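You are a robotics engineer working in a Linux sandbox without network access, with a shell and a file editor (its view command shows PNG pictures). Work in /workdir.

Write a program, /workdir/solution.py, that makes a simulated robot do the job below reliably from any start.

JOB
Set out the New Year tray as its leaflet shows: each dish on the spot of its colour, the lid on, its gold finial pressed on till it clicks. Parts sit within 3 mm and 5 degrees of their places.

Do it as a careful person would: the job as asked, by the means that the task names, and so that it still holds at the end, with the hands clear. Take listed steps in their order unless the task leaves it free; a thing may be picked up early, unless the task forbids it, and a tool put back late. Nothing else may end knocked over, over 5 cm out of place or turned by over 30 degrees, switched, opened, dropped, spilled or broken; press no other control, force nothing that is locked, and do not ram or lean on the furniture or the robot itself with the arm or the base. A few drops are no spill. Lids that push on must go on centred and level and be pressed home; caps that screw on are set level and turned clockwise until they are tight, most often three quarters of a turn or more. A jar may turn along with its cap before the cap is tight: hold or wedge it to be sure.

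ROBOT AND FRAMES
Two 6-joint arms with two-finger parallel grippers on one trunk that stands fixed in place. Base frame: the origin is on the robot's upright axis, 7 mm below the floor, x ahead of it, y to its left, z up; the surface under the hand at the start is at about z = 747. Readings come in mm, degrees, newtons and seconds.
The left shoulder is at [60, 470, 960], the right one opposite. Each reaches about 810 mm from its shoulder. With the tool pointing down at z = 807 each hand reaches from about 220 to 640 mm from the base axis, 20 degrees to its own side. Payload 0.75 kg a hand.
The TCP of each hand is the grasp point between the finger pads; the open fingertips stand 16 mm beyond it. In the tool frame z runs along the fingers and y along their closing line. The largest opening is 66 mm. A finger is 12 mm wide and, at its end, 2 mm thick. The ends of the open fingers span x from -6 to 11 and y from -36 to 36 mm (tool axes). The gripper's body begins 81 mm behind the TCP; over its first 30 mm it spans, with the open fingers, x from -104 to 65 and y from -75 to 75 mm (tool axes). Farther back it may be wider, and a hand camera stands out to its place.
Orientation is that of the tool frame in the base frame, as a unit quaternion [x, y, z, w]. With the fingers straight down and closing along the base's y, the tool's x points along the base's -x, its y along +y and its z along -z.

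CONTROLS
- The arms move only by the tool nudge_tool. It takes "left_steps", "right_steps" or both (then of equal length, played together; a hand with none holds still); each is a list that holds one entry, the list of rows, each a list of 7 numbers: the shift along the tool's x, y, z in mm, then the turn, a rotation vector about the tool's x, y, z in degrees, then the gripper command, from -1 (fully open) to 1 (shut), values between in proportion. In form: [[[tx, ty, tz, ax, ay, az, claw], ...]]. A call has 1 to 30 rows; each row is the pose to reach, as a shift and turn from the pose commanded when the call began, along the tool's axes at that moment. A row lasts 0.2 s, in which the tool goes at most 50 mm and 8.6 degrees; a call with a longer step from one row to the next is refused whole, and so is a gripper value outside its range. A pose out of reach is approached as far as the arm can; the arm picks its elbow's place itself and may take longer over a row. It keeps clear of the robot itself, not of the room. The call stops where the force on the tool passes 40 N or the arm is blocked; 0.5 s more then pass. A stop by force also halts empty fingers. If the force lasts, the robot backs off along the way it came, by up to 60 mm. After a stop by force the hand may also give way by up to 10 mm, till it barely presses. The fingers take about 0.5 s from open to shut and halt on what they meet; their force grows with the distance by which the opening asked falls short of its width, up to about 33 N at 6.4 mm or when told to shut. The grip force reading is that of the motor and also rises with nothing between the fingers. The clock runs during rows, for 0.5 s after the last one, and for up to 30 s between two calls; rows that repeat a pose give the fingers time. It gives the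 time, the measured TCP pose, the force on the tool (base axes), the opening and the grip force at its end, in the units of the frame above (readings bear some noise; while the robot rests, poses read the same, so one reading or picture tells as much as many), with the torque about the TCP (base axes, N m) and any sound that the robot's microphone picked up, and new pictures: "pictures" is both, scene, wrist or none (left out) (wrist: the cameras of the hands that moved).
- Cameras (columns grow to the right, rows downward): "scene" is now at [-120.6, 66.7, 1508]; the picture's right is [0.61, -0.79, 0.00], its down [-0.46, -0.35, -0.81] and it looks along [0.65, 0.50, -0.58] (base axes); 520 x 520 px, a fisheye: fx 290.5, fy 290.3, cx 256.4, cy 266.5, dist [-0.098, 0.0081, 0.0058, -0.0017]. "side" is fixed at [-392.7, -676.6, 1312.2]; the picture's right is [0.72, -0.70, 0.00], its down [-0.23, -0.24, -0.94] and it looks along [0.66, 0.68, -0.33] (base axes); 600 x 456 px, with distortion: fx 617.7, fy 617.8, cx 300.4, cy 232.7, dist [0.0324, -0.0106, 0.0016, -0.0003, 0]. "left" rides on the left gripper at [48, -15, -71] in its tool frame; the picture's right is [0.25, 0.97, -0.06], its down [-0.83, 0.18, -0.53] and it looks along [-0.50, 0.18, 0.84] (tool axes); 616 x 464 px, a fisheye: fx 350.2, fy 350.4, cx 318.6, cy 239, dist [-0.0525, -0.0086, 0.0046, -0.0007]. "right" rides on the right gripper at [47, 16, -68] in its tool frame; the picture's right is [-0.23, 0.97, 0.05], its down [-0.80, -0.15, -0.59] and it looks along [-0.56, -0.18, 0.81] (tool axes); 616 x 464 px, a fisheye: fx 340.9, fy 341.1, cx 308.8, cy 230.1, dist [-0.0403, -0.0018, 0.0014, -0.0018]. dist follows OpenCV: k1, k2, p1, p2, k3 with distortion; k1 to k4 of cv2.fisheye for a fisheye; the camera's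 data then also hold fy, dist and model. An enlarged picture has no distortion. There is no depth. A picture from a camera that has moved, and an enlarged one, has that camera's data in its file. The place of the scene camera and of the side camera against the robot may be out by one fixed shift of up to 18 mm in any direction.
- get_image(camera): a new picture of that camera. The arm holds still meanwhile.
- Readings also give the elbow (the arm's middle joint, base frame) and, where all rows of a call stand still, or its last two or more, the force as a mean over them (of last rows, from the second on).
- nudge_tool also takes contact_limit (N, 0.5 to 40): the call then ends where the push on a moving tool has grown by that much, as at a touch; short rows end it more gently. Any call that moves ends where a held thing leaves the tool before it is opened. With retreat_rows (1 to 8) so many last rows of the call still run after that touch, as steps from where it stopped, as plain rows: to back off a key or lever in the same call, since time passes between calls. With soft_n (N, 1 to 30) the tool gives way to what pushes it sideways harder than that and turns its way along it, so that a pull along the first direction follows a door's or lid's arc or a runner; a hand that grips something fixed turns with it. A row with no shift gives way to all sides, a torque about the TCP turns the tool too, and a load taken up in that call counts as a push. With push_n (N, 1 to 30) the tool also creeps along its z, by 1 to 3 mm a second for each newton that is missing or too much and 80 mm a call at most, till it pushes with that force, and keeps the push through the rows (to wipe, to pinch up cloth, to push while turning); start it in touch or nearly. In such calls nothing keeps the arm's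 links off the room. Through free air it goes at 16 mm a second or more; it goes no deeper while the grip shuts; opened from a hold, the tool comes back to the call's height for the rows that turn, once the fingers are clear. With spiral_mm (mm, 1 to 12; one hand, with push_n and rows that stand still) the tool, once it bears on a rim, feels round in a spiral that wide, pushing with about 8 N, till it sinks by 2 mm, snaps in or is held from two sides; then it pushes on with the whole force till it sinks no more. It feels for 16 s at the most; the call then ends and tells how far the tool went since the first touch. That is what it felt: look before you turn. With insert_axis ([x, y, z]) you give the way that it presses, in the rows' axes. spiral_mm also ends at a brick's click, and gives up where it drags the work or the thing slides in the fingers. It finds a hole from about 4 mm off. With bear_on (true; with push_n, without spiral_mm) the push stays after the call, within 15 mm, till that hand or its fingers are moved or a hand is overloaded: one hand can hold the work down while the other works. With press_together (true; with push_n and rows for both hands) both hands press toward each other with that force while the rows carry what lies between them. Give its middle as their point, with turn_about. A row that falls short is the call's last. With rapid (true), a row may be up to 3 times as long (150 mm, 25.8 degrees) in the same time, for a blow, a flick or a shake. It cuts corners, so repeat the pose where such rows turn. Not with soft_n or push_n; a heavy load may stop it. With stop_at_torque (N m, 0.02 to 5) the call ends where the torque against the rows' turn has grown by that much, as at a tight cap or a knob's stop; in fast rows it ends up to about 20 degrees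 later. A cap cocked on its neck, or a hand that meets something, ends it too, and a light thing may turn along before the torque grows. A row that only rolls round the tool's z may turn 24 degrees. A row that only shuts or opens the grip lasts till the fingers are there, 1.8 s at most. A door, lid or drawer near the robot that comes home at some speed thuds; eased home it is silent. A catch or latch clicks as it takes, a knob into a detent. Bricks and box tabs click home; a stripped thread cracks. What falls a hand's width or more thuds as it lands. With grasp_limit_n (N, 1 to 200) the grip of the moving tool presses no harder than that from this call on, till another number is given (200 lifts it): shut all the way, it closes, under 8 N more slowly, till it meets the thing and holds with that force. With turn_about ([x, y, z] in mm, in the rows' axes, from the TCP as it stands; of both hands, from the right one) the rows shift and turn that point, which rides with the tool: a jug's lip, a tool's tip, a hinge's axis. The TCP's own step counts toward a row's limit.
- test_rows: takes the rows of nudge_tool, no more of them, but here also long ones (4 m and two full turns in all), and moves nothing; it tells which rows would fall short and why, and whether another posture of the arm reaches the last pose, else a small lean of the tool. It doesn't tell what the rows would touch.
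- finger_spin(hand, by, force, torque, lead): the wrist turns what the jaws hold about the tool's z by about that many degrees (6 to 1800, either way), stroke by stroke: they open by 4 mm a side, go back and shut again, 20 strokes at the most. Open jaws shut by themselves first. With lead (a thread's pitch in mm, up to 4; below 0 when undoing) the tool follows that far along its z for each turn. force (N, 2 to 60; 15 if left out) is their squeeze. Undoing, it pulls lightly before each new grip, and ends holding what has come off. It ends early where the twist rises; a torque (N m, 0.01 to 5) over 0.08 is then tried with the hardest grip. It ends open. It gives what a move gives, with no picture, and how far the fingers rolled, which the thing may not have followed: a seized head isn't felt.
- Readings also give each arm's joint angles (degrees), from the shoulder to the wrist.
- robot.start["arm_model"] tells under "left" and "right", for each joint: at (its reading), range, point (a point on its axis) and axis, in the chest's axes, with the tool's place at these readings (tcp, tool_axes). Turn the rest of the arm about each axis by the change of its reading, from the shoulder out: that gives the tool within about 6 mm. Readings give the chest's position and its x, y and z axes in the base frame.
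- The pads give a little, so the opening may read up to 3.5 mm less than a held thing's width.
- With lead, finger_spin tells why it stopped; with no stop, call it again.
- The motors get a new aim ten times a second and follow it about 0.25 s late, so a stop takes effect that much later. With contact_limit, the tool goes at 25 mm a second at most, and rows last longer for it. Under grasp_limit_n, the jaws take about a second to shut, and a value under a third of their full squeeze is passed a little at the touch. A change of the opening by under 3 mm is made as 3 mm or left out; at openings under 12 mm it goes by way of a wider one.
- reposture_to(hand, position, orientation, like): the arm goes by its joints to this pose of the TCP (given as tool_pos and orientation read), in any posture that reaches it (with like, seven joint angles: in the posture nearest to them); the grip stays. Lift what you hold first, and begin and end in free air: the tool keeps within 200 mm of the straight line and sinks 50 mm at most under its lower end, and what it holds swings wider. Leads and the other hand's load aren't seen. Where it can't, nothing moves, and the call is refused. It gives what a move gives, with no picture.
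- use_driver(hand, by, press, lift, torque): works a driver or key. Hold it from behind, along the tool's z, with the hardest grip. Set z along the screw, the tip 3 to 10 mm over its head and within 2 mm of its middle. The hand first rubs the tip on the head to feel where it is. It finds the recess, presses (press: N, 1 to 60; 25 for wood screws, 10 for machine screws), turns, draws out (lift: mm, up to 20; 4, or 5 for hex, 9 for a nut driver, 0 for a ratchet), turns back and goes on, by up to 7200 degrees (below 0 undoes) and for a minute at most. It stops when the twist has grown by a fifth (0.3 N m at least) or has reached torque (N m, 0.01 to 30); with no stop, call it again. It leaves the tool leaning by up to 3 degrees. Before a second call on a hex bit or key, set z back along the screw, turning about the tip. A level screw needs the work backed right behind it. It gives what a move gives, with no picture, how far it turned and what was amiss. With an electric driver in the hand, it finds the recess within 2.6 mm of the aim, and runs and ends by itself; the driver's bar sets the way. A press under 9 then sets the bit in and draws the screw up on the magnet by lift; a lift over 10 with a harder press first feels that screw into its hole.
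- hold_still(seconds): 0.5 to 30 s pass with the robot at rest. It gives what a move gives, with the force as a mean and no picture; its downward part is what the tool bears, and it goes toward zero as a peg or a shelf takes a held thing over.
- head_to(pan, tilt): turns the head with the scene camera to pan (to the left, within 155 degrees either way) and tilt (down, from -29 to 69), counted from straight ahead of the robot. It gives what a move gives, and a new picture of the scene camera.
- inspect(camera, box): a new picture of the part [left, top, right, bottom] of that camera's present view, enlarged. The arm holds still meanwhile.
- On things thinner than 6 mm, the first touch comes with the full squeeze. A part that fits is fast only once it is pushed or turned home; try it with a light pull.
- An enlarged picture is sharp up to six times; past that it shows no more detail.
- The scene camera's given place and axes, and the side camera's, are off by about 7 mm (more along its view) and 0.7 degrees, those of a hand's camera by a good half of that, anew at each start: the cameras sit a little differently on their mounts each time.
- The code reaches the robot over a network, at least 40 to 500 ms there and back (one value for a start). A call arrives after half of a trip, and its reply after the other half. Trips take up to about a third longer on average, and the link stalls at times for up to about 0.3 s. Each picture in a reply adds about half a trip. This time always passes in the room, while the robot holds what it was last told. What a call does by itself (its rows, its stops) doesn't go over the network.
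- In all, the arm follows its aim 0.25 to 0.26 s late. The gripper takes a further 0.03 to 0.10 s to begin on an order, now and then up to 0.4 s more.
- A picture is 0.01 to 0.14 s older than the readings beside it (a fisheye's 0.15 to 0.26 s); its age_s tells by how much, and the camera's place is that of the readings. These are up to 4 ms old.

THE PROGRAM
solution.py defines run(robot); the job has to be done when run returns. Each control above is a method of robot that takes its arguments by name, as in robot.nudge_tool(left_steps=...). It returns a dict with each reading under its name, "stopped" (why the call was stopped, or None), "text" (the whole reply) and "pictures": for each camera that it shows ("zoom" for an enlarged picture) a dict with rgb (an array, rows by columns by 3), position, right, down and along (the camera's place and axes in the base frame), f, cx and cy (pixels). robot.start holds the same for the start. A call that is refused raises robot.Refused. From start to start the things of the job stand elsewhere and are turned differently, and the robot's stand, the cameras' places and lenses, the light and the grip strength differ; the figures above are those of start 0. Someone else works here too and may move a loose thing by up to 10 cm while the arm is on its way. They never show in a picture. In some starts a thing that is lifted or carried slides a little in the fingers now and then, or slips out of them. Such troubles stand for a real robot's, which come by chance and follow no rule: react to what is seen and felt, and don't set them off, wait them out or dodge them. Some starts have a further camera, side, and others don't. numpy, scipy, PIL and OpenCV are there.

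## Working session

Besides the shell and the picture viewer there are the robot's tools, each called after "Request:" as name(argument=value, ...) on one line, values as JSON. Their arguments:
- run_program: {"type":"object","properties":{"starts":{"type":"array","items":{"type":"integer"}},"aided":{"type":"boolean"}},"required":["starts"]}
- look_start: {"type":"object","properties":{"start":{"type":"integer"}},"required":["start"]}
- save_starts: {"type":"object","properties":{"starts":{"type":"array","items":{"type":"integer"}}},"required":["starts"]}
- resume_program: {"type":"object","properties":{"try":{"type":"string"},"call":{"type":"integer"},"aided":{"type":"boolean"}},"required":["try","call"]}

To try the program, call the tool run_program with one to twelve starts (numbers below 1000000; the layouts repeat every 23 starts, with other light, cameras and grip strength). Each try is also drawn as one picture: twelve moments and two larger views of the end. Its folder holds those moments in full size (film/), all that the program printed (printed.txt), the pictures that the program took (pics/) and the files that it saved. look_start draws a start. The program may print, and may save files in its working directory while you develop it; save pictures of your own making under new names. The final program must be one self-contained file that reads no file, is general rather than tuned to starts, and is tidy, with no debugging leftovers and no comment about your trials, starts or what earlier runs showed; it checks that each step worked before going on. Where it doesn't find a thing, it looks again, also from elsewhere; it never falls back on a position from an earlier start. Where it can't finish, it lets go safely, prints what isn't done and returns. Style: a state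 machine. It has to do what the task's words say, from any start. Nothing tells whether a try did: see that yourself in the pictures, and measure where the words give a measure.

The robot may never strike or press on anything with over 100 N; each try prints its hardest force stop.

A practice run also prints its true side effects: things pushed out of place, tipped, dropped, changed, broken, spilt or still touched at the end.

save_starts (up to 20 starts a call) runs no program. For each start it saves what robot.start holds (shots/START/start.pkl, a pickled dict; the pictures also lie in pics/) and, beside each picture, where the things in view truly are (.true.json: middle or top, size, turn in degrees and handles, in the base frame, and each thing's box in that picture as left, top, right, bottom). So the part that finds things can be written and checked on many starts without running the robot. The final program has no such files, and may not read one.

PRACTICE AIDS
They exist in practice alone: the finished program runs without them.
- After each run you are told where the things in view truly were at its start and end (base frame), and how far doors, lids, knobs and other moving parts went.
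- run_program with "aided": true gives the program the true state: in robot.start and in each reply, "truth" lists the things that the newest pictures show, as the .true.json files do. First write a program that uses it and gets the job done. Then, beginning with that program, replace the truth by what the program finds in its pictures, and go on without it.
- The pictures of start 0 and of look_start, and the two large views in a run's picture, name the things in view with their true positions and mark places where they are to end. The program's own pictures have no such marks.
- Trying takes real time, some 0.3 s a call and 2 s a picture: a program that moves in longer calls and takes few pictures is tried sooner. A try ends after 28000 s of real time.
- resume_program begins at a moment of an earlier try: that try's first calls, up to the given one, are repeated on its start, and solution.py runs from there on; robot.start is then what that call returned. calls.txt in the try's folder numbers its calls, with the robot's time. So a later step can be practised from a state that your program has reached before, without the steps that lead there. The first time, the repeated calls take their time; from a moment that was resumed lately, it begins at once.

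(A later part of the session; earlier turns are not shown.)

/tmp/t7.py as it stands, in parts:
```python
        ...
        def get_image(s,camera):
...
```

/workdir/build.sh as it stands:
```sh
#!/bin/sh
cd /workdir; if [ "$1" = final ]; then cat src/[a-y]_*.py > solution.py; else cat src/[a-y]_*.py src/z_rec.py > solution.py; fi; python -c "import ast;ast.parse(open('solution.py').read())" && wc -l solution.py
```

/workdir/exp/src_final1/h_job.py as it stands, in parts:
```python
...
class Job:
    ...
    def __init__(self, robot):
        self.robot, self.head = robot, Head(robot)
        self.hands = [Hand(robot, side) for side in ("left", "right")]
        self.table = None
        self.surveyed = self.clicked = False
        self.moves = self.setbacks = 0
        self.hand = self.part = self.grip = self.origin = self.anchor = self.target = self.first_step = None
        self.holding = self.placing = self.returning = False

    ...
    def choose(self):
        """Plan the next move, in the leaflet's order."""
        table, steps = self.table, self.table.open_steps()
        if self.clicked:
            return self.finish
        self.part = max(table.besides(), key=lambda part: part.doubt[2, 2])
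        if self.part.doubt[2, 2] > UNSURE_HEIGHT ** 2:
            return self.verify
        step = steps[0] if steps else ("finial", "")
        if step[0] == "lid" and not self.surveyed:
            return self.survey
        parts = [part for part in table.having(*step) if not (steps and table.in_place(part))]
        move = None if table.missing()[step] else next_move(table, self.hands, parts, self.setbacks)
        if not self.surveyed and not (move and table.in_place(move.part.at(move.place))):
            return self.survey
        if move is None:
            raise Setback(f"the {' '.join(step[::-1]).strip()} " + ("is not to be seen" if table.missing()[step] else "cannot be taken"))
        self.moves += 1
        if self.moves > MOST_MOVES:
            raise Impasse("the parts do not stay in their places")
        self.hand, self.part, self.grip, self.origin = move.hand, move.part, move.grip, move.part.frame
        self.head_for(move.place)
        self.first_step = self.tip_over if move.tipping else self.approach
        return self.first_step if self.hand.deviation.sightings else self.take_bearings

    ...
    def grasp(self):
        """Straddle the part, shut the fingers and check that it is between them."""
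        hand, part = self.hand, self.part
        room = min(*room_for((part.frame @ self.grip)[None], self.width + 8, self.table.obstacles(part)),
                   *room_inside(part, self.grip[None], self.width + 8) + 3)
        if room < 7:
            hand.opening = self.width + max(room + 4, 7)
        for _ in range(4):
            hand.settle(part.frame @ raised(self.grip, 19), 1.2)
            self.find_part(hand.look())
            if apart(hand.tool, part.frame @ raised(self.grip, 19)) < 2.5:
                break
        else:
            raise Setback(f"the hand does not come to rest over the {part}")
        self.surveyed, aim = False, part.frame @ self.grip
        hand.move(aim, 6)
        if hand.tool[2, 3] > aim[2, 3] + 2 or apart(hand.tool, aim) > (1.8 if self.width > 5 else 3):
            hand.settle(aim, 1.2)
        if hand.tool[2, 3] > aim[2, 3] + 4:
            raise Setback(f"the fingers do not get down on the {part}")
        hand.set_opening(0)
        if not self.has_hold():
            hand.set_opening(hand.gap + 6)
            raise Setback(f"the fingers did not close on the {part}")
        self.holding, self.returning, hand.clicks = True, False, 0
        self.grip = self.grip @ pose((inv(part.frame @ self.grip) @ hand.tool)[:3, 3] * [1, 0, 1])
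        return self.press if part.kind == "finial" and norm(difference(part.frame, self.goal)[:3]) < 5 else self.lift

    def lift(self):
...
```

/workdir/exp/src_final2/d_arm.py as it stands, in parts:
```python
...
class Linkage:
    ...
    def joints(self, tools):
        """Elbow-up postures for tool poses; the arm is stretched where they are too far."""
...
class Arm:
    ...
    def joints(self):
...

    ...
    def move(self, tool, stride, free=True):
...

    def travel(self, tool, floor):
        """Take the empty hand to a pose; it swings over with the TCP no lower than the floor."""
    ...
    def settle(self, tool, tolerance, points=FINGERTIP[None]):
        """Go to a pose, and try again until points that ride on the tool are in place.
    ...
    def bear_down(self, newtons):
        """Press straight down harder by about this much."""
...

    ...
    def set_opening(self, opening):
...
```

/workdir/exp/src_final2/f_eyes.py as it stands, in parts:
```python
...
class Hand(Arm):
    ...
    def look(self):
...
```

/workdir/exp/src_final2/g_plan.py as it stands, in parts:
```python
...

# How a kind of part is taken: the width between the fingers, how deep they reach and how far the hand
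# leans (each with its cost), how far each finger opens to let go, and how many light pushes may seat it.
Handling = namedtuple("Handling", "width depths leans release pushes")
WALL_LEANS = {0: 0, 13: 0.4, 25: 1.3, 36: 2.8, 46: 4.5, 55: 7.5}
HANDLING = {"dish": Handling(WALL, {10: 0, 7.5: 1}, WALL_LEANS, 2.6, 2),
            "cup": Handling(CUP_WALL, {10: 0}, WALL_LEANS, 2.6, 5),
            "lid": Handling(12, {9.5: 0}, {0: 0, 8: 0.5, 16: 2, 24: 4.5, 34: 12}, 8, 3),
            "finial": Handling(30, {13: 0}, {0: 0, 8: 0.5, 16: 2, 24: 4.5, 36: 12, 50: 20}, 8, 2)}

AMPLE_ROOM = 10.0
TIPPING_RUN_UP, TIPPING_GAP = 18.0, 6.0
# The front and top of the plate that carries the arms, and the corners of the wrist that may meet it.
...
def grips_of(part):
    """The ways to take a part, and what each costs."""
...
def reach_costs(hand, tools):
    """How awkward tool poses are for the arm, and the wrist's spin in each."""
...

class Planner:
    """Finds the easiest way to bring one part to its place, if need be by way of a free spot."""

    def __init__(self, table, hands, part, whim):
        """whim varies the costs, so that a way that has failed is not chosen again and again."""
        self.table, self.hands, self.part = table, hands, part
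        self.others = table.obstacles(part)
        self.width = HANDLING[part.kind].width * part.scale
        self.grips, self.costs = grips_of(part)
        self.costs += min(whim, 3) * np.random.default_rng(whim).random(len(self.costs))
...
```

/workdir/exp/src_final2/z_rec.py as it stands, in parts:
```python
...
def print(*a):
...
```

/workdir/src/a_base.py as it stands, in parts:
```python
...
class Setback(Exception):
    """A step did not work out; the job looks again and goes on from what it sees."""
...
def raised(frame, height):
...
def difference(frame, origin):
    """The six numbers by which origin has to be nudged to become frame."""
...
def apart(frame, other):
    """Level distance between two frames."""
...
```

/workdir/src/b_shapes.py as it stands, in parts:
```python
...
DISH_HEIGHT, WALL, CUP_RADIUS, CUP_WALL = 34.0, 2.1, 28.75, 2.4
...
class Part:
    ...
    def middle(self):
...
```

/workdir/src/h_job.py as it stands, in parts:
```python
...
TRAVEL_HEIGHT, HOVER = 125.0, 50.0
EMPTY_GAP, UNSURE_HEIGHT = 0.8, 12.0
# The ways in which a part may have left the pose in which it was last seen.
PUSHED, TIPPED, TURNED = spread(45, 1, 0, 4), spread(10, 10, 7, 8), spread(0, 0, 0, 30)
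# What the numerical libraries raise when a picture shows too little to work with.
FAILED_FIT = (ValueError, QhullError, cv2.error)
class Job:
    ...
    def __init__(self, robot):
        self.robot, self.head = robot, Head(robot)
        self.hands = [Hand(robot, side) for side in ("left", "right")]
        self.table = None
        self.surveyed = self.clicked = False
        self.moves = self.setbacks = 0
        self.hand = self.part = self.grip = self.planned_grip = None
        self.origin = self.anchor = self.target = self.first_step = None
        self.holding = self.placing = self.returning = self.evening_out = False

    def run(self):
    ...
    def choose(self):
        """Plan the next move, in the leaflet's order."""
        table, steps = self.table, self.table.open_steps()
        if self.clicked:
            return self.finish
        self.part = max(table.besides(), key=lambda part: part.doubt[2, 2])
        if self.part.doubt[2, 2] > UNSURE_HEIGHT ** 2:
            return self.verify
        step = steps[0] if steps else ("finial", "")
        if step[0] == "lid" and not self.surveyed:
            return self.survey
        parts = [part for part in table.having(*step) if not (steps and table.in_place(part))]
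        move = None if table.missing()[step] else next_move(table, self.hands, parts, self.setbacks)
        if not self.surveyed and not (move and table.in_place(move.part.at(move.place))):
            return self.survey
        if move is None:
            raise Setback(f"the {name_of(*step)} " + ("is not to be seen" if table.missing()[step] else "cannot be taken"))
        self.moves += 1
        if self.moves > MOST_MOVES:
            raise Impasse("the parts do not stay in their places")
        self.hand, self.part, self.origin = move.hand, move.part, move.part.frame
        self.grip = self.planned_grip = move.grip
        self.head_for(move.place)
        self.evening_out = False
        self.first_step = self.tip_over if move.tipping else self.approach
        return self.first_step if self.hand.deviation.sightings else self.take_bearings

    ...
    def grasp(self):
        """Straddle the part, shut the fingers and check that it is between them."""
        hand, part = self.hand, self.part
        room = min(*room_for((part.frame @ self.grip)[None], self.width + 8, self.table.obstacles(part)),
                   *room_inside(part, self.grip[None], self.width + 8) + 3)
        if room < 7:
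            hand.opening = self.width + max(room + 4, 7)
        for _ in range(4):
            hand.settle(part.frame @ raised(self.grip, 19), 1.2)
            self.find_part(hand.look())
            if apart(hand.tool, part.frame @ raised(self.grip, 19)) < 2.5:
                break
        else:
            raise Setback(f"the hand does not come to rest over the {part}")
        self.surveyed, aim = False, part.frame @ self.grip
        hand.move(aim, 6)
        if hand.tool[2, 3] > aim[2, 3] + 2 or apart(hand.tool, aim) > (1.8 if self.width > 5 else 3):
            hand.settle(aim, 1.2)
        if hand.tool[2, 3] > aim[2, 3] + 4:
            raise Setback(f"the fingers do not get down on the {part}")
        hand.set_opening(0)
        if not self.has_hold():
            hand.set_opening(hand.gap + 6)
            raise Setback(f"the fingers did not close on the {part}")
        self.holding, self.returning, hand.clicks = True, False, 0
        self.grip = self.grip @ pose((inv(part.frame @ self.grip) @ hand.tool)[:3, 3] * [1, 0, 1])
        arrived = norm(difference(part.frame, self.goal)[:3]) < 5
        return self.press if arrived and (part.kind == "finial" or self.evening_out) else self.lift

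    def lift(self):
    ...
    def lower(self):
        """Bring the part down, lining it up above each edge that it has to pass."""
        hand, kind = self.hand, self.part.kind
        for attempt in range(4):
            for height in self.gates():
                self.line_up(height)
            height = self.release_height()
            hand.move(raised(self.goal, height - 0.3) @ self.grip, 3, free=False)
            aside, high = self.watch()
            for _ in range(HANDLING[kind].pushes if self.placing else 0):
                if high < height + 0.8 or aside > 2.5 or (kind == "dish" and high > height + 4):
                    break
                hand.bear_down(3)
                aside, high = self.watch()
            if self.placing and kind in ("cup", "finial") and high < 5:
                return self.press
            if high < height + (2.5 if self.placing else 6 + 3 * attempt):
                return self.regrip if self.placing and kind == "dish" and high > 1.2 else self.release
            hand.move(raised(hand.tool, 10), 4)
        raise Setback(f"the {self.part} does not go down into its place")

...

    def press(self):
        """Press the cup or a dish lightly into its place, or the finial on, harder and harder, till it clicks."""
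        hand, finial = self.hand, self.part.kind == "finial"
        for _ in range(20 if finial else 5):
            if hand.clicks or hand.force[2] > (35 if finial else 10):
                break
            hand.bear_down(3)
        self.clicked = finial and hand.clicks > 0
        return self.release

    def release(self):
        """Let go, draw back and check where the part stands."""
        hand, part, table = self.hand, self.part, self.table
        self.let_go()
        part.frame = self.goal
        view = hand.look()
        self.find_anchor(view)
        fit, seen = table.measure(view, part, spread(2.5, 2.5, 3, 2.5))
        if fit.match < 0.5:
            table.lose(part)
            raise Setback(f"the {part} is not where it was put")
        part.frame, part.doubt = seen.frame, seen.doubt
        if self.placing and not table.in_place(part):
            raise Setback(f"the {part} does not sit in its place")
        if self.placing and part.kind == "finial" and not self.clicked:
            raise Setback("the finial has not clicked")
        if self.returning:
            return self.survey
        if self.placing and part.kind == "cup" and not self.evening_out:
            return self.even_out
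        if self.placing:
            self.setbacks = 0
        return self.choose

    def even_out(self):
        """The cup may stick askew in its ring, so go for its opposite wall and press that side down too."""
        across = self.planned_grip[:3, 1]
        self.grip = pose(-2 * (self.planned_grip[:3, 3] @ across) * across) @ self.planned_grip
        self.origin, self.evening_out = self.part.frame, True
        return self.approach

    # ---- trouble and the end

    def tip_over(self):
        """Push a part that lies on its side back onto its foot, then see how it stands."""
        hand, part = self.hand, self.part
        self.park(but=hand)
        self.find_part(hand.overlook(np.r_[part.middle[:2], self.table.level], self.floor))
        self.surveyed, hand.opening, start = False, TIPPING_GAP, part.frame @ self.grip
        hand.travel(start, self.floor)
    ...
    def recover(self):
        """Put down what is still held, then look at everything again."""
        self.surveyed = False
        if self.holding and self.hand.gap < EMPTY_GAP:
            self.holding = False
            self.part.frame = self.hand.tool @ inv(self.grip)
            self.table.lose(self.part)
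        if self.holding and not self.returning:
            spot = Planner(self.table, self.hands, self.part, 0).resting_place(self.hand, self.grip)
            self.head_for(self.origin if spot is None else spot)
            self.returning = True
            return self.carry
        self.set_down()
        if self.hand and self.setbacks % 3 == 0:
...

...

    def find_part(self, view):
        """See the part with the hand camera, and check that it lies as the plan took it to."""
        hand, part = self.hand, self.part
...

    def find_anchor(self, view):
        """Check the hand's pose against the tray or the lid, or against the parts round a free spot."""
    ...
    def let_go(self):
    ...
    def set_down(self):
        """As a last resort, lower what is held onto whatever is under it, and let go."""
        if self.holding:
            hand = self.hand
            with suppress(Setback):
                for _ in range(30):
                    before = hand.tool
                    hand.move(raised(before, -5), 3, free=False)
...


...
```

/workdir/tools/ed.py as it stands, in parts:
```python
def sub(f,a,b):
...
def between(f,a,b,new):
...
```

```bash
cd /workdir && awk '/ release/{c++} c>=2' runs/048_start3032/trace.txt | grep -vE "settle|bear F" | sed 's/^ *//; s/\.0\b//g' | cut -c1-130 | head -56
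```

```text
#71 release
#72 TRUE F [0.5 -0.5 3] gap 2.3 [('570 164 768', 0, -98), ('570 163 783', 1, 117)]
#73 TRUE F [2.3 -1.2 0.2] gap 6.7 [('570 164 768', 0, -98), ('570 163 783', 1, 117)]
#74 TRUE F [1.2 -0.9 -1.2] gap 6.7 [('570 164 768', 0, -98), ('570 163 783', 1, 117)]
#76 sight tray ok m0.88 n297 sur [0.4 -0 0.3 -0.1 -0 0.1] moved [0.1 0 0 -0 -0 0]
=> cup PLACED [-0.3 -0.3 -0 0 -0 -0.6] m0.91
#76 even_out
#76 approach
#79 sight cup ok m0.92 n135 sur [3.1 -9.5 0.6 -0.1 -0.4 -0] moved [1.3 -6.5 0.1 0 0 0]
Setback in approach: the cup is out of reach
#79 recover
#79 survey
discover: was missing {} now {} []
#86 choose
MOVE cup by left from [561.7 158.4 757.9] to [560.8 165.7 757.8] placing True lean 13 site [-26.5 -8.2 25.1]
#86 approach
#89 sight cup ok m0.91 n194 sur [-1.8 7.3 -1.6 -0.1 -0.6 -0] moved [-1.9 6.3 -0.2 -0 -0 -0.3]
#89 grasp
#90 TRUE F [-0.2 0.2 0.6] gap 16.8 [('570 164 768', 0, -98), ('570 163 783', 1, 117)]
#91 sight cup ok m0.88 n179 sur [1 -0.3 0.8 -0.4 -0.4 0] moved [0.4 -0 0.1 -0 -0 0.1]
#92 TRUE F [-0.1 0.6 0.5] gap 16.8 [('570 164 768', 0, -98), ('570 163 783', 1, 117)]
#93 TRUE F [-2.3 1.2 1.9] gap 2.5 [('570 164 768', 0, -98), ('570 163 783', 1, 117)]
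#93 lift
#94 TRUE F [2 -1.8 -4.8] gap 2.5 [('569 166 768', 0, -100), ('569 165 783', 1, 115)]
#95 held m0.88 n124 change [-0.8 -0.2 0.1 0.4 -0.8 0.5] gap 2.5
#95 carry
#96 TRUE F [4.8 -3.4 -8.7] gap 2.5 [('559 172 773', 2, -100), ('560 171 788', 2, 115)]
#97 TRUE F [7.6 -4.8 -9.5] gap 2.5 [('562 170 778', 2, -100), ('562 169 793', 2, 115)]
#98 TRUE F [7.4 -5.9 -9.4] gap 2.5 [('560 170 774', 2, -100), ('561 170 789', 2, 115)]
#99 TRUE F [0.5 0.1 -6.5] gap 2.5 [('566 167 784', 1, -99), ('566 166 799', 1, 117)]
#100 held m0.86 n123 change [-0 -0.2 0.2 0.3 0.2 -0.1] gap 2.5
#100 sight tray FAIL m0.43 n193 sur [3.3 5.3 6.3 1.2 -0.2 0.3] moved [0 0 0 0 0 0]
Setback in carry: the tray is not where it was
#100 recover
#100 carry
#101 TRUE F [13.5 -8.3 -4.8] gap 2.5 [('556 173 768', 0, -98), ('557 173 784', 2, 117)]
#102 TRUE F [9.8 -7.5 -6.7] gap 2.5 [('557 173 768', 0, -98), ('560 171 791', 2, 117)]
#105 held m0.80 n125 change [-0.1 0.1 -0.4 -0.3 -0.4 0.1] gap 2.5
#105 sight green dish FAIL m0.54 n170 sur [-0.7 0.3 0.7 0.3 -0.1 0.8] moved [0 0 0 0 0 0]
#105 OFF [0.6 -0.3 49.8 -0.1 -0.8 -0.1]
#105 lower
#108 held m0.82 n123 change [-0.3 0.1 -0 -0 -0.9 0.2] gap 2.5
#108 OFF [1.6 1.5 36.7 0 -1 -0.2]
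#109 TRUE F [-0.6 1.6 2.7] gap 2.5 [('557 173 768', 0, -98), ('459 71 774', 0, 125)]
#110 held m0.84 n125 change [0 0.1 0 -0.1 -0.1 0] gap 2.5
#110 OFF [-1.3 1.4 -0.1 0.3 -0 0.2]
#110 release
#111 TRUE F [0.3 -0.6 -0.8] gap 2.5 [('557 173 768', 0, -98), ('459 71 774', 0, 125)]
#112 TRUE F [-0.5 1 -1] gap 6.9 [('557 173 768', 0, -98), ('459 71 774', 0, 125)]
#115 sight green dish FAIL m0.57 n200 sur [1 -1.4 0.3 0.5 0.1 -0.5] moved [0 0 0 0 0 0]
=> cup parked [-0.5 -0 0 0 0 0.1] m0.86
#115 survey
discover: was missing {} now {} []
#122 choose
MOVE cup by left from [449.7 69.6 749.7] to [548.4 174.6 757.8] placing True lean 0 site [24 13.9 24.2]
#122 approach
```

```bash
cd /workdir && sed -n 33,75p runs/045_start3030/calls.txt | awk '{printf "%s:%s:%s ", $1,$2,substr($4,1,3)}'; cat > solution.py <<'E'
def run(robot):
    s = robot.start
    print({k: s[k] for k in s if k.startswith("left_") and "joint" not in k and "elbow" not in k})
    r = robot.get_image(camera="left")
    for t in r["truth"]:
        if t["name"] in ("candy cup",):
            print(t)
E
```

```text
33:67.4:nud 34:67.6:get 35:69.9:nud 36:73.5:nud 37:73.7:get 38:76.0:nud 39:76.2:get 40:78.5:nud 41:78.7:get 42:80.3:nud 43:80.4:get 44:82.0:nud 45:82.2:get 46:83.7:nud 47:83.9:get 48:85.4:nud 49:85.6:get 50:87.1:nud 51:87.3:get 52:88.9:nud 53:90.3:nud 54:92.4:nud 55:94.1:nud 56:94.3:get 57:96.8:nud 58:98.5:nud 59:98.6:get 60:101.4:nud 61:101.5:get 62:103.9:nud 63:105.4:nud 64:106.6:nud 65:107.9:nud 66:109.2:nud 67:110.5:nud 68:111.8:nud 69:113.2:nud 70:115.3:nud 71:117.0:nud 72:117.2:get 73:124.5:nud 74:124.7:ins 75:125.0:ins 
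```

Request:
resume_program(try="045_start3030", call=50, aided=true)

```text
start 3030: the program ran to its end; ended at 87 s after 1 calls; force stops 0; side effects: festive cup is still touched; picture: runs/049_start3030/film.png
truly, at the start (base frame, mm): new year tray middle [497.0, 234.0, 770.0], turned -93.0 degrees; candy cup middle [463.0, -6.0, 776.0], turned 64.0 degrees; peanut roll dish middle [587.0, -100.0, 776.0], turned 134.0 degrees; roast peanut dish middle [372.0, 59.0, 776.0], turned 72.0 degrees; sesame ball dish middle [341.0, -27.0, 776.0], turned 8.0 degrees; green pea dish middle [589.0, 86.0, 776.0], turned 158.0 degrees; peanut roll dish middle [331.0, -157.0, 774.0], turned -100.0 degrees; roast peanut dish middle [458.0, 87.0, 776.0], turned -41.0 degrees; sesame ball dish middle [562.0, -2.0, 776.0], turned -6.0 degrees; green pea dish middle [461.0, -107.0, 776.0], turned -103.0 degrees; window lid middle [470.0, 530.0, 788.0], turned 44.0 degrees; lid finial middle [314.0, 216.0, 774.0], turned 141.0 degrees; new year tray board middle [473.0, 233.0, 753.0], turned -89.0 degrees
truly, at the end (base frame, mm): new year tray middle [497.0, 234.0, 770.0], turned -93.0 degrees; candy cup middle [497.0, 234.0, 786.0], turned 121.0 degrees; peanut roll dish middle [587.0, -100.0, 776.0], turned 134.0 degrees; roast peanut dish middle [372.0, 59.0, 776.0], turned 72.0 degrees; sesame ball dish middle [341.0, -27.0, 776.0], turned 8.0 degrees; green pea dish middle [589.0, 86.0, 776.0], turned 158.0 degrees; peanut roll dish middle [331.0, -157.0, 774.0], turned -100.0 degrees; roast peanut dish middle [458.0, 87.0, 776.0], turned -41.0 degrees; sesame ball dish middle [562.0, -2.0, 776.0], turned -6.0 degrees; green pea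 dish middle [461.0, -107.0, 776.0], turned -103.0 degrees; window lid middle [470.0, 530.0, 788.0], turned 44.0 degrees; lid finial middle [314.0, 216.0, 774.0], turned 141.0 degrees; new year tray board middle [473.0, 233.0, 753.0], turned -89.0 degrees; new year tray leaflet middle [762.0, 153.0, 880.0], turned -87.0 degrees
{'left_tool_pos': [474.8, 252.4, 805.7], 'left_orientation': [0.93, 0.362, 0.065, -0.017], 'left_force': [0.1, -0.1, 16.8], 'left_mean force': [1.07, -0.43, 17.14], 'left_moment': [-0.06, -0.08, -0.04], 'left_finger_gap': 2.5, 'left_gripper_force': 23.1}
{'name': 'candy cup', 'centre': [497.0, 234.0, 786.0], 'size': [58.0, 58.0, 34.0], 'yaw': 121.0, 'tilt': 4, 'foot_top_z': [767.0, 805.0]}
```

Request:
resume_program(try="045_start3030", call=67, aided=true)

```text
start 3030: the program ran to its end; ended at 111 s after 1 calls; force stops 0; side effects: festive cup is still touched; picture: runs/050_start3030/film.png
truly, at the start (base frame, mm): new year tray middle [497.0, 234.0, 770.0], turned -93.0 degrees; candy cup middle [463.0, -6.0, 776.0], turned 64.0 degrees; peanut roll dish middle [587.0, -100.0, 776.0], turned 134.0 degrees; roast peanut dish middle [372.0, 59.0, 776.0], turned 72.0 degrees; sesame ball dish middle [341.0, -27.0, 776.0], turned 8.0 degrees; green pea dish middle [589.0, 86.0, 776.0], turned 158.0 degrees; peanut roll dish middle [331.0, -157.0, 774.0], turned -100.0 degrees; roast peanut dish middle [458.0, 87.0, 776.0], turned -41.0 degrees; sesame ball dish middle [562.0, -2.0, 776.0], turned -6.0 degrees; green pea dish middle [461.0, -107.0, 776.0], turned -103.0 degrees; window lid middle [470.0, 530.0, 788.0], turned 44.0 degrees; lid finial middle [314.0, 216.0, 774.0], turned 141.0 degrees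; new year tray board middle [473.0, 233.0, 753.0], turned -89.0 degrees
truly, at the end (base frame, mm): new year tray middle [497.0, 233.0, 770.0], turned -92.0 degrees; candy cup middle [496.0, 233.0, 786.0], turned 123.0 degrees; peanut roll dish middle [587.0, -100.0, 776.0], turned 134.0 degrees; roast peanut dish middle [372.0, 59.0, 776.0], turned 72.0 degrees; sesame ball dish middle [341.0, -27.0, 776.0], turned 8.0 degrees; green pea dish middle [589.0, 86.0, 776.0], turned 158.0 degrees; peanut roll dish middle [331.0, -157.0, 774.0], turned -100.0 degrees; roast peanut dish middle [458.0, 87.0, 776.0], turned -41.0 degrees; sesame ball dish middle [562.0, -2.0, 776.0], turned -6.0 degrees; green pea dish middle [461.0, -107.0, 776.0], turned -103.0 degrees; window lid middle [470.0, 530.0, 788.0], turned 44.0 degrees; lid finial middle [314.0, 216.0, 774.0], turned 141.0 degrees; new year tray board middle [473.0, 233.0, 753.0], turned -89.0 degrees; new year tray leaflet middle [762.0, 153.0, 880.0], turned -87.0 degrees
{'left_tool_pos': [509.7, 211.0, 802.0], 'left_orientation': [0.929, 0.356, 0.093, -0.037], 'left_force': [1.9, -1.8, 14.5], 'left_mean force': [2.46, -1.9, 14.4], 'left_moment': [0.02, 0.08, 0.0], 'left_finger_gap': 2.8, 'left_gripper_force': 23.1}
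{'name': 'candy cup', 'centre': [496.0, 233.0, 786.0], 'size': [58.0, 58.0, 34.0], 'yaw': 123.0, 'tilt': 3, 'foot_top_z': [767.0, 804.0]}
```

```bash
cd /workdir && python - <<'E'
exec(open('tools/ed.py').read())
sub('h_job.py','self.holding = self.placing = self.returning = self.evening_out = False','self.holding = self.placing = self.returning = False')
sub('h_job.py','''        self.evening_out = False
''','')
sub('h_job.py','''        arrived = norm(difference(part.frame, self.goal)[:3]) < 5
        return self.press if arrived and (part.kind == "finial" or self.evening_out) else self.lift
''','''        return self.press if part.kind == "finial" and norm(difference(part.frame, self.goal)[:3]) < 5 else self.lift
''')
sub('h_job.py','''        if self.placing and part.kind == "cup" and not self.evening_out:
            return self.even_out
''','')
between('h_job.py','    def even_out(self):','    # ---- trouble and the end','')
sub('h_job.py','''        self.hand, self.part, self.origin = move.hand, move.part, move.part.frame
        self.grip = self.planned_grip = move.grip
''','''        self.hand, self.part, self.grip, self.origin = move.hand, move.part, move.grip, move.part.frame
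''')
sub('h_job.py','''        self.hand = self.part = self.grip = self.planned_grip = None
        self.origin = self.anchor = self.target = self.first_step = None
''','''        self.hand = self.part = self.grip = self.origin = self.anchor = self.target = self.first_step = None
''')
sub('h_job.py','''and high < 5:
                return self.press
''','''and high < 5:
                return self.span_cup if kind == "cup" else self.press
''')
between('h_job.py','    def press(self):','    def release(self):','''    def span_cup(self):
        """The cup fits its ring snugly and tilts if pushed on one side, so set the open fingers on both sides of its rim."""
        hand, cup = self.hand, self.part
        self.let_go()
        cup.frame = self.goal
        grip, hand.opening = centred_grip(hand, cup), 2 * (cup.scale * (CUP_RADIUS - CUP_WALL) - FINGER_AT_RIM)
        hand.travel(raised(self.goal, HOVER) @ grip, self.floor)
        self.find_anchor(hand.look())
        self.come_over(lambda: self.goal @ raised(grip, 19), self.find_anchor)
        hand.move(self.goal @ grip, 4, free=False)
        return self.press

    def press(self):
        """Press the part home, harder and harder, till it clicks or has had the force that it may take."""
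        hand, most = self.hand, HANDLING[self.part.kind].force
        for _ in range(int(0.58 * most)):
            if hand.clicks or hand.force[2] > most:
                break
            hand.bear_down(3)
        self.clicked = self.part.kind == "finial" and hand.clicks > 0
        return self.release

''')
sub('h_job.py','''        for _ in range(4):
            hand.settle(part.frame @ raised(self.grip, 19), 1.2)
            self.find_part(hand.look())
            if apart(hand.tool, part.frame @ raised(self.grip, 19)) < 2.5:
                break
        else:
            raise Setback(f"the hand does not come to rest over the {part}")
''','''        self.come_over(lambda: part.frame @ raised(self.grip, 19), self.find_part)
''')
sub('h_job.py','''    def find_part(self, view):
''','''    def come_over(self, aim, find):
        """Bring the empty hand to the pose that aim gives, until what it finds in its pictures agrees."""
        for _ in range(4):
            self.hand.settle(aim(), 1.2)
            find(self.hand.look())
            if apart(self.hand.tool, aim()) < 2.5:
                return
        raise Setback(f"the hand does not come to rest over the {self.part}")

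    def find_part(self, view):
''')
sub('h_job.py','''        self.holding = False
        hand.set_opening(hand.gap + 2 * HANDLING[self.part.kind].release)
        tool = hand.tool
''','''        if self.holding:
            self.holding = False
            hand.set_opening(hand.gap + 2 * HANDLING[self.part.kind].release)
        tool = hand.tool
''')
sub('h_job.py','''EMPTY_GAP, UNSURE_HEIGHT = 0.8, 12.0
''','''EMPTY_GAP, UNSURE_HEIGHT = 0.8, 12.0
# How thick a finger is where its sloping back is to meet the cup's rim.
FINGER_AT_RIM = 6.5
''')
between('g_plan.py','# How a kind of part is taken','AMPLE_ROOM = ','''# How a kind of part is taken: the width between the fingers, how deep they reach and how far the hand
# leans (each with its cost), how far each finger opens to let go, how many light pushes may help it
# down, and the force with which it may be pressed home.
Handling = namedtuple("Handling", "width depths leans release pushes force")
WALL_LEANS = {0: 0, 13: 0.4, 25: 1.3, 36: 2.8, 46: 4.5, 55: 7.5}
HANDLING = {"dish": Handling(WALL, {10: 0, 7.5: 1}, WALL_LEANS, 2.6, 2, 10),
            "cup": Handling(CUP_WALL, {10: 0}, WALL_LEANS, 2.6, 1, 20),
            "lid": Handling(12, {9.5: 0}, {0: 0, 8: 0.5, 16: 2, 24: 4.5, 34: 12}, 8, 3, 0),
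            "finial": Handling(30, {13: 0}, {0: 0, 8: 0.5, 16: 2, 24: 4.5, 36: 12, 50: 20}, 8, 2, 35)}

''')
sub('g_plan.py','''class Planner:
''','''def centred_grip(hand, part):
    """The handiest pose of the tool, in a round part's frame, with the fingers on either side of its middle."""
    grips, costs = grips_of(part)
    grips[:, :3, 3] -= (grips[:, :3, 3] * grips[:, :3, 1]).sum(1, keepdims=True) * grips[:, :3, 1]
    efforts, spins = reach_costs(hand, part.frame @ grips)
    return grips[(costs + efforts + ((spins - hand.joints[5]) / 100) ** 2).argmin()]


class Planner:
''')
sub('z_rec.py',"even_out","span_cup")
E
./build.sh && cat tools/cuponly.py >> solution.py
```

```text
2215 solution.py
```

Request:
run_program(starts=[3030,3032,37], aided=true)

```text
start 3030: the program ran to its end; ended at 120 s after 88 calls; force stops 0; side effects: none; picture: runs/051_start3030/film.png
truly, at the start (base frame, mm): new year tray middle [497.0, 234.0, 770.0], turned -93.0 degrees; candy cup middle [463.0, -6.0, 776.0], turned 64.0 degrees; peanut roll dish middle [587.0, -100.0, 776.0], turned 134.0 degrees; roast peanut dish middle [372.0, 59.0, 776.0], turned 72.0 degrees; sesame ball dish middle [341.0, -27.0, 776.0], turned 8.0 degrees; green pea dish middle [589.0, 86.0, 776.0], turned 158.0 degrees; peanut roll dish middle [331.0, -157.0, 774.0], turned -100.0 degrees; roast peanut dish middle [458.0, 87.0, 776.0], turned -41.0 degrees; sesame ball dish middle [562.0, -2.0, 776.0], turned -6.0 degrees; green pea dish middle [461.0, -107.0, 776.0], turned -103.0 degrees; window lid middle [470.0, 530.0, 788.0], turned 44.0 degrees; lid finial middle [314.0, 216.0, 774.0], turned 141.0 degrees; new year tray board middle [473.0, 233.0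, 753.0], turned -89.0 degrees
truly, at the end (base frame, mm): new year tray middle [497.0, 234.0, 770.0], turned -93.0 degrees; candy cup middle [497.0, 234.0, 785.0], turned 121.0 degrees; peanut roll dish middle [587.0, -100.0, 776.0], turned 134.0 degrees; roast peanut dish middle [372.0, 59.0, 776.0], turned 72.0 degrees; sesame ball dish middle [341.0, -27.0, 776.0], turned 8.0 degrees; green pea dish middle [589.0, 86.0, 776.0], turned 158.0 degrees; peanut roll dish middle [331.0, -157.0, 774.0], turned -100.0 degrees; roast peanut dish middle [458.0, 87.0, 776.0], turned -41.0 degrees; sesame ball dish middle [562.0, -2.0, 776.0], turned -6.0 degrees; green pea dish middle [461.0, -107.0, 776.0], turned -103.0 degrees; window lid middle [470.0, 530.0, 788.0], turned 44.0 degrees; lid finial middle [314.0, 216.0, 774.0], turned 141.0 degrees; new year tray board middle [473.0, 233.0, 753.0], turned -89.0 degrees; new year tray leaflet middle [762.0, 153.0, 880.0], turned -87.0 degrees
[([497.0, 234.0, 770.0], 0), ([497.0, 234.0, 785.0], 1)]

start 3032: the program ran to its end; ended at 156 s after 126 calls; force stops 0; side effects: none; picture: runs/051_start3032/film.png
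truly, at the start (base frame, mm): new year tray middle [570.0, 164.0, 768.0], turned -98.0 degrees; candy cup middle [535.0, -112.0, 774.0], turned 50.0 degrees; peanut roll dish middle [633.0, -21.0, 774.0], turned -40.0 degrees; roast peanut dish middle [412.0, -26.0, 774.0], turned 180.0 degrees; sesame ball dish middle [602.0, -223.0, 774.0], turned -10.0 degrees; green pea dish middle [563.0, 5.0, 774.0], turned -119.0 degrees; peanut roll dish middle [507.0, -193.0, 774.0], turned 55.0 degrees; roast peanut dish middle [611.0, -123.0, 774.0], turned -81.0 degrees; sesame ball dish middle [404.0, -187.0, 774.0], turned -6.0 degrees; green pea dish middle [429.0, -108.0, 774.0], turned 127.0 degrees; window lid middle [575.0, 395.0, 785.0], turned -16.0 degrees; lid finial middle [419.0, 273.0, 771.0], turned -175.0 degrees; new year tray board middle [547.0, 132.0, 751.0], turned -95.0 degrees
truly, at the end (base frame, mm): new year tray middle [570.0, 164.0, 768.0], turned -98.0 degrees; candy cup middle [570.0, 164.0, 782.0], turned 117.0 degrees; peanut roll dish middle [633.0, -21.0, 774.0], turned -40.0 degrees; roast peanut dish middle [412.0, -26.0, 774.0], turned 180.0 degrees; sesame ball dish middle [602.0, -223.0, 774.0], turned -10.0 degrees; green pea dish middle [563.0, 5.0, 774.0], turned -119.0 degrees; peanut roll dish middle [507.0, -193.0, 774.0], turned 55.0 degrees; roast peanut dish middle [611.0, -123.0, 774.0], turned -81.0 degrees; sesame ball dish middle [404.0, -187.0, 774.0], turned -6.0 degrees; green pea dish middle [429.0, -108.0, 774.0], turned 127.0 degrees; window lid middle [575.0, 395.0, 785.0], turned -16.0 degrees; lid finial middle [419.0, 273.0, 771.0], turned -175.0 degrees; new year tray board middle [547.0, 132.0,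 751.0], turned -95.0 degrees; new year tray leaflet middle [869.0, 133.0, 878.0], turned -98.0 degrees
[([570.0, 164.0, 768.0], 0), ([570.0, 164.0, 782.0], 0)]

start 37: the program ran to its end; ended at 119 s after 86 calls; force stops 0; side effects: none; picture: runs/051_start37/film.png
truly, at the start (base frame, mm): new year tray middle [466.0, 280.0, 754.0], turned -92.0 degrees; candy cup middle [442.0, 38.0, 759.0], turned -33.0 degrees; peanut roll dish middle [319.0, 137.0, 759.0], turned -144.0 degrees; roast peanut dish middle [448.0, -60.0, 759.0], turned 156.0 degrees; sesame ball dish middle [527.0, 112.0, 759.0], turned -48.0 degrees; green pea dish middle [294.0, -81.0, 759.0], turned 67.0 degrees; peanut roll dish middle [547.0, 29.0, 759.0], turned 25.0 degrees; roast peanut dish middle [552.0, -99.0, 759.0], turned 167.0 degrees; sesame ball dish middle [426.0, 120.0, 759.0], turned -73.0 degrees; green pea dish middle [317.0, 37.0, 759.0], turned -71.0 degrees; window lid middle [478.0, 522.0, 771.0], turned 60.0 degrees; lid finial middle [327.0, 550.0, 757.0], turned 2.0 degrees; new year tray board middle [446.0, 276.0, 737.0], turned -94.0 degrees; new year tray leaflet middle [738.0, 245.0, 864.0], turned -96.0 degrees
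truly, at the end (base frame, mm): new year tray middle [464.0, 280.0, 754.0], turned -92.0 degrees; candy cup middle [464.0, 281.0, 767.0], turned 5.0 degrees; peanut roll dish middle [319.0, 137.0, 759.0], turned -144.0 degrees; roast peanut dish middle [448.0, -60.0, 759.0], turned 156.0 degrees; sesame ball dish middle [527.0, 112.0, 759.0], turned -48.0 degrees; green pea dish middle [294.0, -81.0, 759.0], turned 67.0 degrees; peanut roll dish middle [547.0, 29.0, 759.0], turned 25.0 degrees; roast peanut dish middle [552.0, -99.0, 759.0], turned 167.0 degrees; sesame ball dish middle [426.0, 119.0, 759.0], turned -73.0 degrees; green pea dish middle [317.0, 37.0, 759.0], turned -71.0 degrees; window lid middle [478.0, 522.0, 771.0], turned 60.0 degrees; lid finial middle [327.0, 550.0, 757.0], turned 2.0 degrees; new year tray board middle [446.0, 276.0, 737.0], turned -94.0 degrees; new year tray leaflet middle [738.0, 245.0, 864.0], turned -96.0 degrees
[([464.0, 280.0, 754.0], 0), ([464.0, 281.0, 767.0], 0)]
```

```bash
cd /workdir && for d in runs/051_*; do echo $d; grep -E "Setback" $d/trace.txt; grep -E "TRUE|OFF|span_cup|press|release|=>" $d/trace.txt | tail -23 | sed -E "s/^ *//; s/\.0\b//g; s/['(),]//g; s/TRUE //" | cut -c1-100; done
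```

```text
runs/051_start3030
#40 F [-0.4 1.2 0.3] gap 2.5 [497 234 770 0 -93 496 234 797 1 121]
#41 OFF [-0.5 -0.1 11.3 0.7 -0.4 -0.3]
#42 F [-2 1.1 4.4] gap 2.5 [497 234 770 0 -93 496 234 788 0 121]
#43 OFF [-0.2 -0.1 1.7 0.4 -0.5 -0.2]
#44 F [-0.6 0 5.9] gap 2.5 [497 234 770 0 -93 497 234 786 1 121]
#45 OFF [0.2 -0.2 0.3 0.3 -0.9 0.1]
#45 span_cup
#46 F [-0.6 0.2 -1.2] gap 2.5 [497 234 770 0 -93 497 234 786 1 122]
#47 F [-0.1 0.3 -0.8] gap 7 [497 234 770 0 -93 496 234 786 1 122]
#48 F [0.6 -0.6 -1.7] gap 7 [497 234 770 0 -93 496 234 786 1 122]
#53 F [1.2 -0.2 0.7] gap 40 [497 234 770 0 -93 496 234 786 1 122]
#55 F [-0.9 1.7 7.7] gap 39.5 [497 234 770 0 -93 497 234 785 2 121]
#55 press
#56 F [-1.4 1 8.6] gap 39.5 [497 234 770 0 -93 497 233 785 2 121]
#57 F [-2.4 1.4 12.7] gap 39.2 [497 234 770 0 -93 497 233 785 2 121]
#58 F [0.2 0 16.4] gap 38.9 [497 234 770 0 -93 497 233 785 2 121]
#59 F [-0.3 0.4 17.1] gap 38.9 [497 234 770 0 -93 497 233 785 2 121]
#60 F [-0.6 -0.2 18.7] gap 38.6 [497 234 770 0 -93 497 233 785 1 121]
#61 F [-0.9 0.6 21.3] gap 38.6 [497 234 770 0 -93 497 233 785 1 121]
#61 release
#62 F [1.7 -0.9 2.5] gap 38.6 [497 234 770 0 -93 497 233 785 1 121]
#63 F [0.7 -1.1 -2.7] gap 40 [497 234 770 0 -93 497 234 785 1 121]
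=> cup PLACED [-0.5 -0.5 -0 0 0 -0.2] m0.86
runs/051_start3032
#67 F [0.4 -0.3 -0.2] gap 2.3 [570 164 768 0 -98 570 163 794 1 118]
#68 OFF [0.6 -0.4 11.1 0.3 -0.4 0.1]
#69 F [-4.3 1.7 4.6] gap 2.3 [570 164 768 0 -98 570 163 785 1 118]
#70 OFF [0.2 -0.7 1.8 -0.4 -0.1 0]
#71 F [-2.3 1 5.6] gap 2.3 [570 164 768 0 -98 570 163 783 1 118]
#72 OFF [0.2 -0.6 0.4 -0.3 -0.3 0]
#72 span_cup
#73 F [1.7 -0.8 3.3] gap 2.3 [570 164 768 0 -98 570 163 783 1 118]
#74 F [3.2 -2 0.3] gap 6.7 [570 164 768 0 -98 570 163 783 1 118]
#75 F [0.8 -0.4 -2] gap 6.7 [570 164 768 0 -98 570 163 783 1 118]
#80 F [-0.9 0.4 1.7] gap 39.7 [570 164 768 0 -98 570 163 783 1 118]
#82 F [-1.2 0.4 6.6] gap 39.3 [570 164 768 0 -98 570 163 783 0 117]
#82 press
#83 F [-1.9 1.4 8.6] gap 39.1 [570 164 768 0 -98 570 164 782 1 117]
#84 F [0.8 0.2 13.1] gap 39.1 [570 164 768 0 -98 570 164 782 1 117]
#85 F [2.2 -0.6 15.1] gap 39.1 [570 164 768 0 -98 570 163 782 0 117]
#86 F [1 -0.3 17.7] gap 39.1 [570 164 768 0 -98 570 163 782 0 117]
#87 F [0.9 -0.7 18.6] gap 38.9 [570 164 768 0 -98 570 163 782 0 117]
#88 F [4.8 -1.8 24] gap 38.9 [570 164 768 0 -98 570 164 782 0 117]
#88 release
#89 F [-1.5 0.6 0.5] gap 39.7 [570 164 768 0 -98 570 164 782 0 117]
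#90 F [1.8 -0.7 -3.1] gap 39.7 [570 164 768 0 -98 570 164 782 0 117]
=> cup PLACED [-0.2 -0.6 -0 0 0 -1] m0.91
runs/051_start37
#37 OFF [-0.4 -0.2 11.5 0 -0.1 0.2]
#38 F [-0.2 -0.1 4.2] gap 2.4 [466 280 754 0 -92 465 280 770 0 5]
#39 OFF [-0 -0.4 2.3 -0.2 0 0.2]
#40 F [-0.3 -0.5 5.7] gap 2.4 [466 280 754 0 -92 465 280 770 1 5]
#41 OFF [-0.1 0.3 1.1 0.8 -0.3 0.2]
#41 span_cup
#42 F [0.3 -0.4 2.7] gap 2.4 [466 280 754 0 -92 465 280 769 1 5]
#43 F [-0.4 0.2 -0.3] gap 6.7 [466 280 754 0 -92 465 280 769 1 5]
#44 F [0.1 0 -1.7] gap 6.7 [466 280 754 0 -92 465 280 769 1 5]
#49 F [0.2 -0.7 1.1] gap 37.7 [466 280 754 0 -92 465 280 769 1 5]
#51 F [-0.7 0.8 5.1] gap 37.2 [466 280 754 0 -92 465 280 769 1 5]
#51 press
#52 F [0 0.3 7.7] gap 37 [466 280 754 0 -92 465 280 768 2 5]
#53 F [1.3 -0.1 11.3] gap 37 [466 280 754 0 -92 465 280 768 1 5]
#54 F [0.3 0.4 12] gap 36.7 [466 280 754 0 -92 465 280 768 1 5]
#55 F [2.1 -0.1 14.8] gap 36.5 [466 280 754 0 -92 465 280 768 1 5]
#56 F [2.1 -0.8 18.7] gap 36.5 [465 280 754 0 -92 465 280 768 1 5]
#57 F [2.1 0.1 19.7] gap 36.5 [465 280 754 0 -92 465 280 767 1 5]
#58 F [2.6 -0.2 22] gap 36.2 [465 280 754 0 -92 465 280 767 0 5]
#58 release
#59 F [-2 1.5 4.7] gap 36.2 [465 280 754 0 -92 465 280 767 0 5]
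#60 F [1 -0.6 -1.5] gap 37.7 [464 280 754 0 -92 464 281 767 0 5]
=> cup PLACED [0.1 0.6 -0 -0 -0 0.1] m0.89
```

```bash
cd /workdir && cat build.sh && ls src && grep -n "0.58" -B25 -A30 src/h_job.py | sed -n 1,120p
```

```text
#!/bin/sh
cd /workdir; if [ "$1" = final ]; then cat src/[a-y]_*.py > solution.py; else cat src/[a-y]_*.py src/z_rec.py > solution.py; fi; python -c "import ast;ast.parse(open('solution.py').read())" && wc -l solution.py
a_base.py
b_shapes.py
c_vision.py
d_arm.py
e_table.py
f_eyes.py
g_plan.py
h_job.py
z_rec.py
227-        raise Setback(f"the {self.part} does not go down into its place")
228-
229-    def regrip(self):
230-        """Let a dish sink the last of its way, then take it again, since it may stick and need a push."""
231-        hand = self.hand
232-        hand.relax()
233-        hand.set_opening(hand.gap + 2 * HANDLING["dish"].release)
234-        hand.set_opening(0)
235-        return self.press if self.has_hold() else self.release
236-
237-    def span_cup(self):
238-        """The cup fits its ring snugly and tilts if pushed on one side, so set the open fingers on both sides of its rim."""
239-        hand, cup = self.hand, self.part
240-        self.let_go()
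241-        cup.frame = self.goal
242-        grip, hand.opening = centred_grip(hand, cup), 2 * (cup.scale * (CUP_RADIUS - CUP_WALL) - FINGER_AT_RIM)
243-        hand.travel(raised(self.goal, HOVER) @ grip, self.floor)
244-        self.find_anchor(hand.look())
245-        self.come_over(lambda: self.goal @ raised(grip, 19), self.find_anchor)
246-        hand.move(self.goal @ grip, 4, free=False)
247-        return self.press
248-
249-    def press(self):
250-        """Press the part home, harder and harder, till it clicks or has had the force that it may take."""
251-        hand, most = self.hand, HANDLING[self.part.kind].force
252:        for _ in range(int(0.58 * most)):
253-            if hand.clicks or hand.force[2] > most:
254-                break
255-            hand.bear_down(3)
256-        self.clicked = self.part.kind == "finial" and hand.clicks > 0
257-        return self.release
258-
259-    def release(self):
260-        """Let go, draw back and check where the part stands."""
261-        hand, part, table = self.hand, self.part, self.table
262-        self.let_go()
263-        part.frame = self.goal
264-        view = hand.look()
265-        self.find_anchor(view)
266-        fit, seen = table.measure(view, part, spread(2.5, 2.5, 3, 2.5))
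267-        if fit.match < 0.5:
268-            table.lose(part)
269-            raise Setback(f"the {part} is not where it was put")
270-        part.frame, part.doubt = seen.frame, seen.doubt
271-        if self.placing and not table.in_place(part):
272-            raise Setback(f"the {part} does not sit in its place")
273-        if self.placing and part.kind == "finial" and not self.clicked:
274-            raise Setback("the finial has not clicked")
275-        if self.returning:
276-            return self.survey
277-        if self.placing:
278-            self.setbacks = 0
279-        return self.choose
280-
281-    # ---- trouble and the end
282-
```

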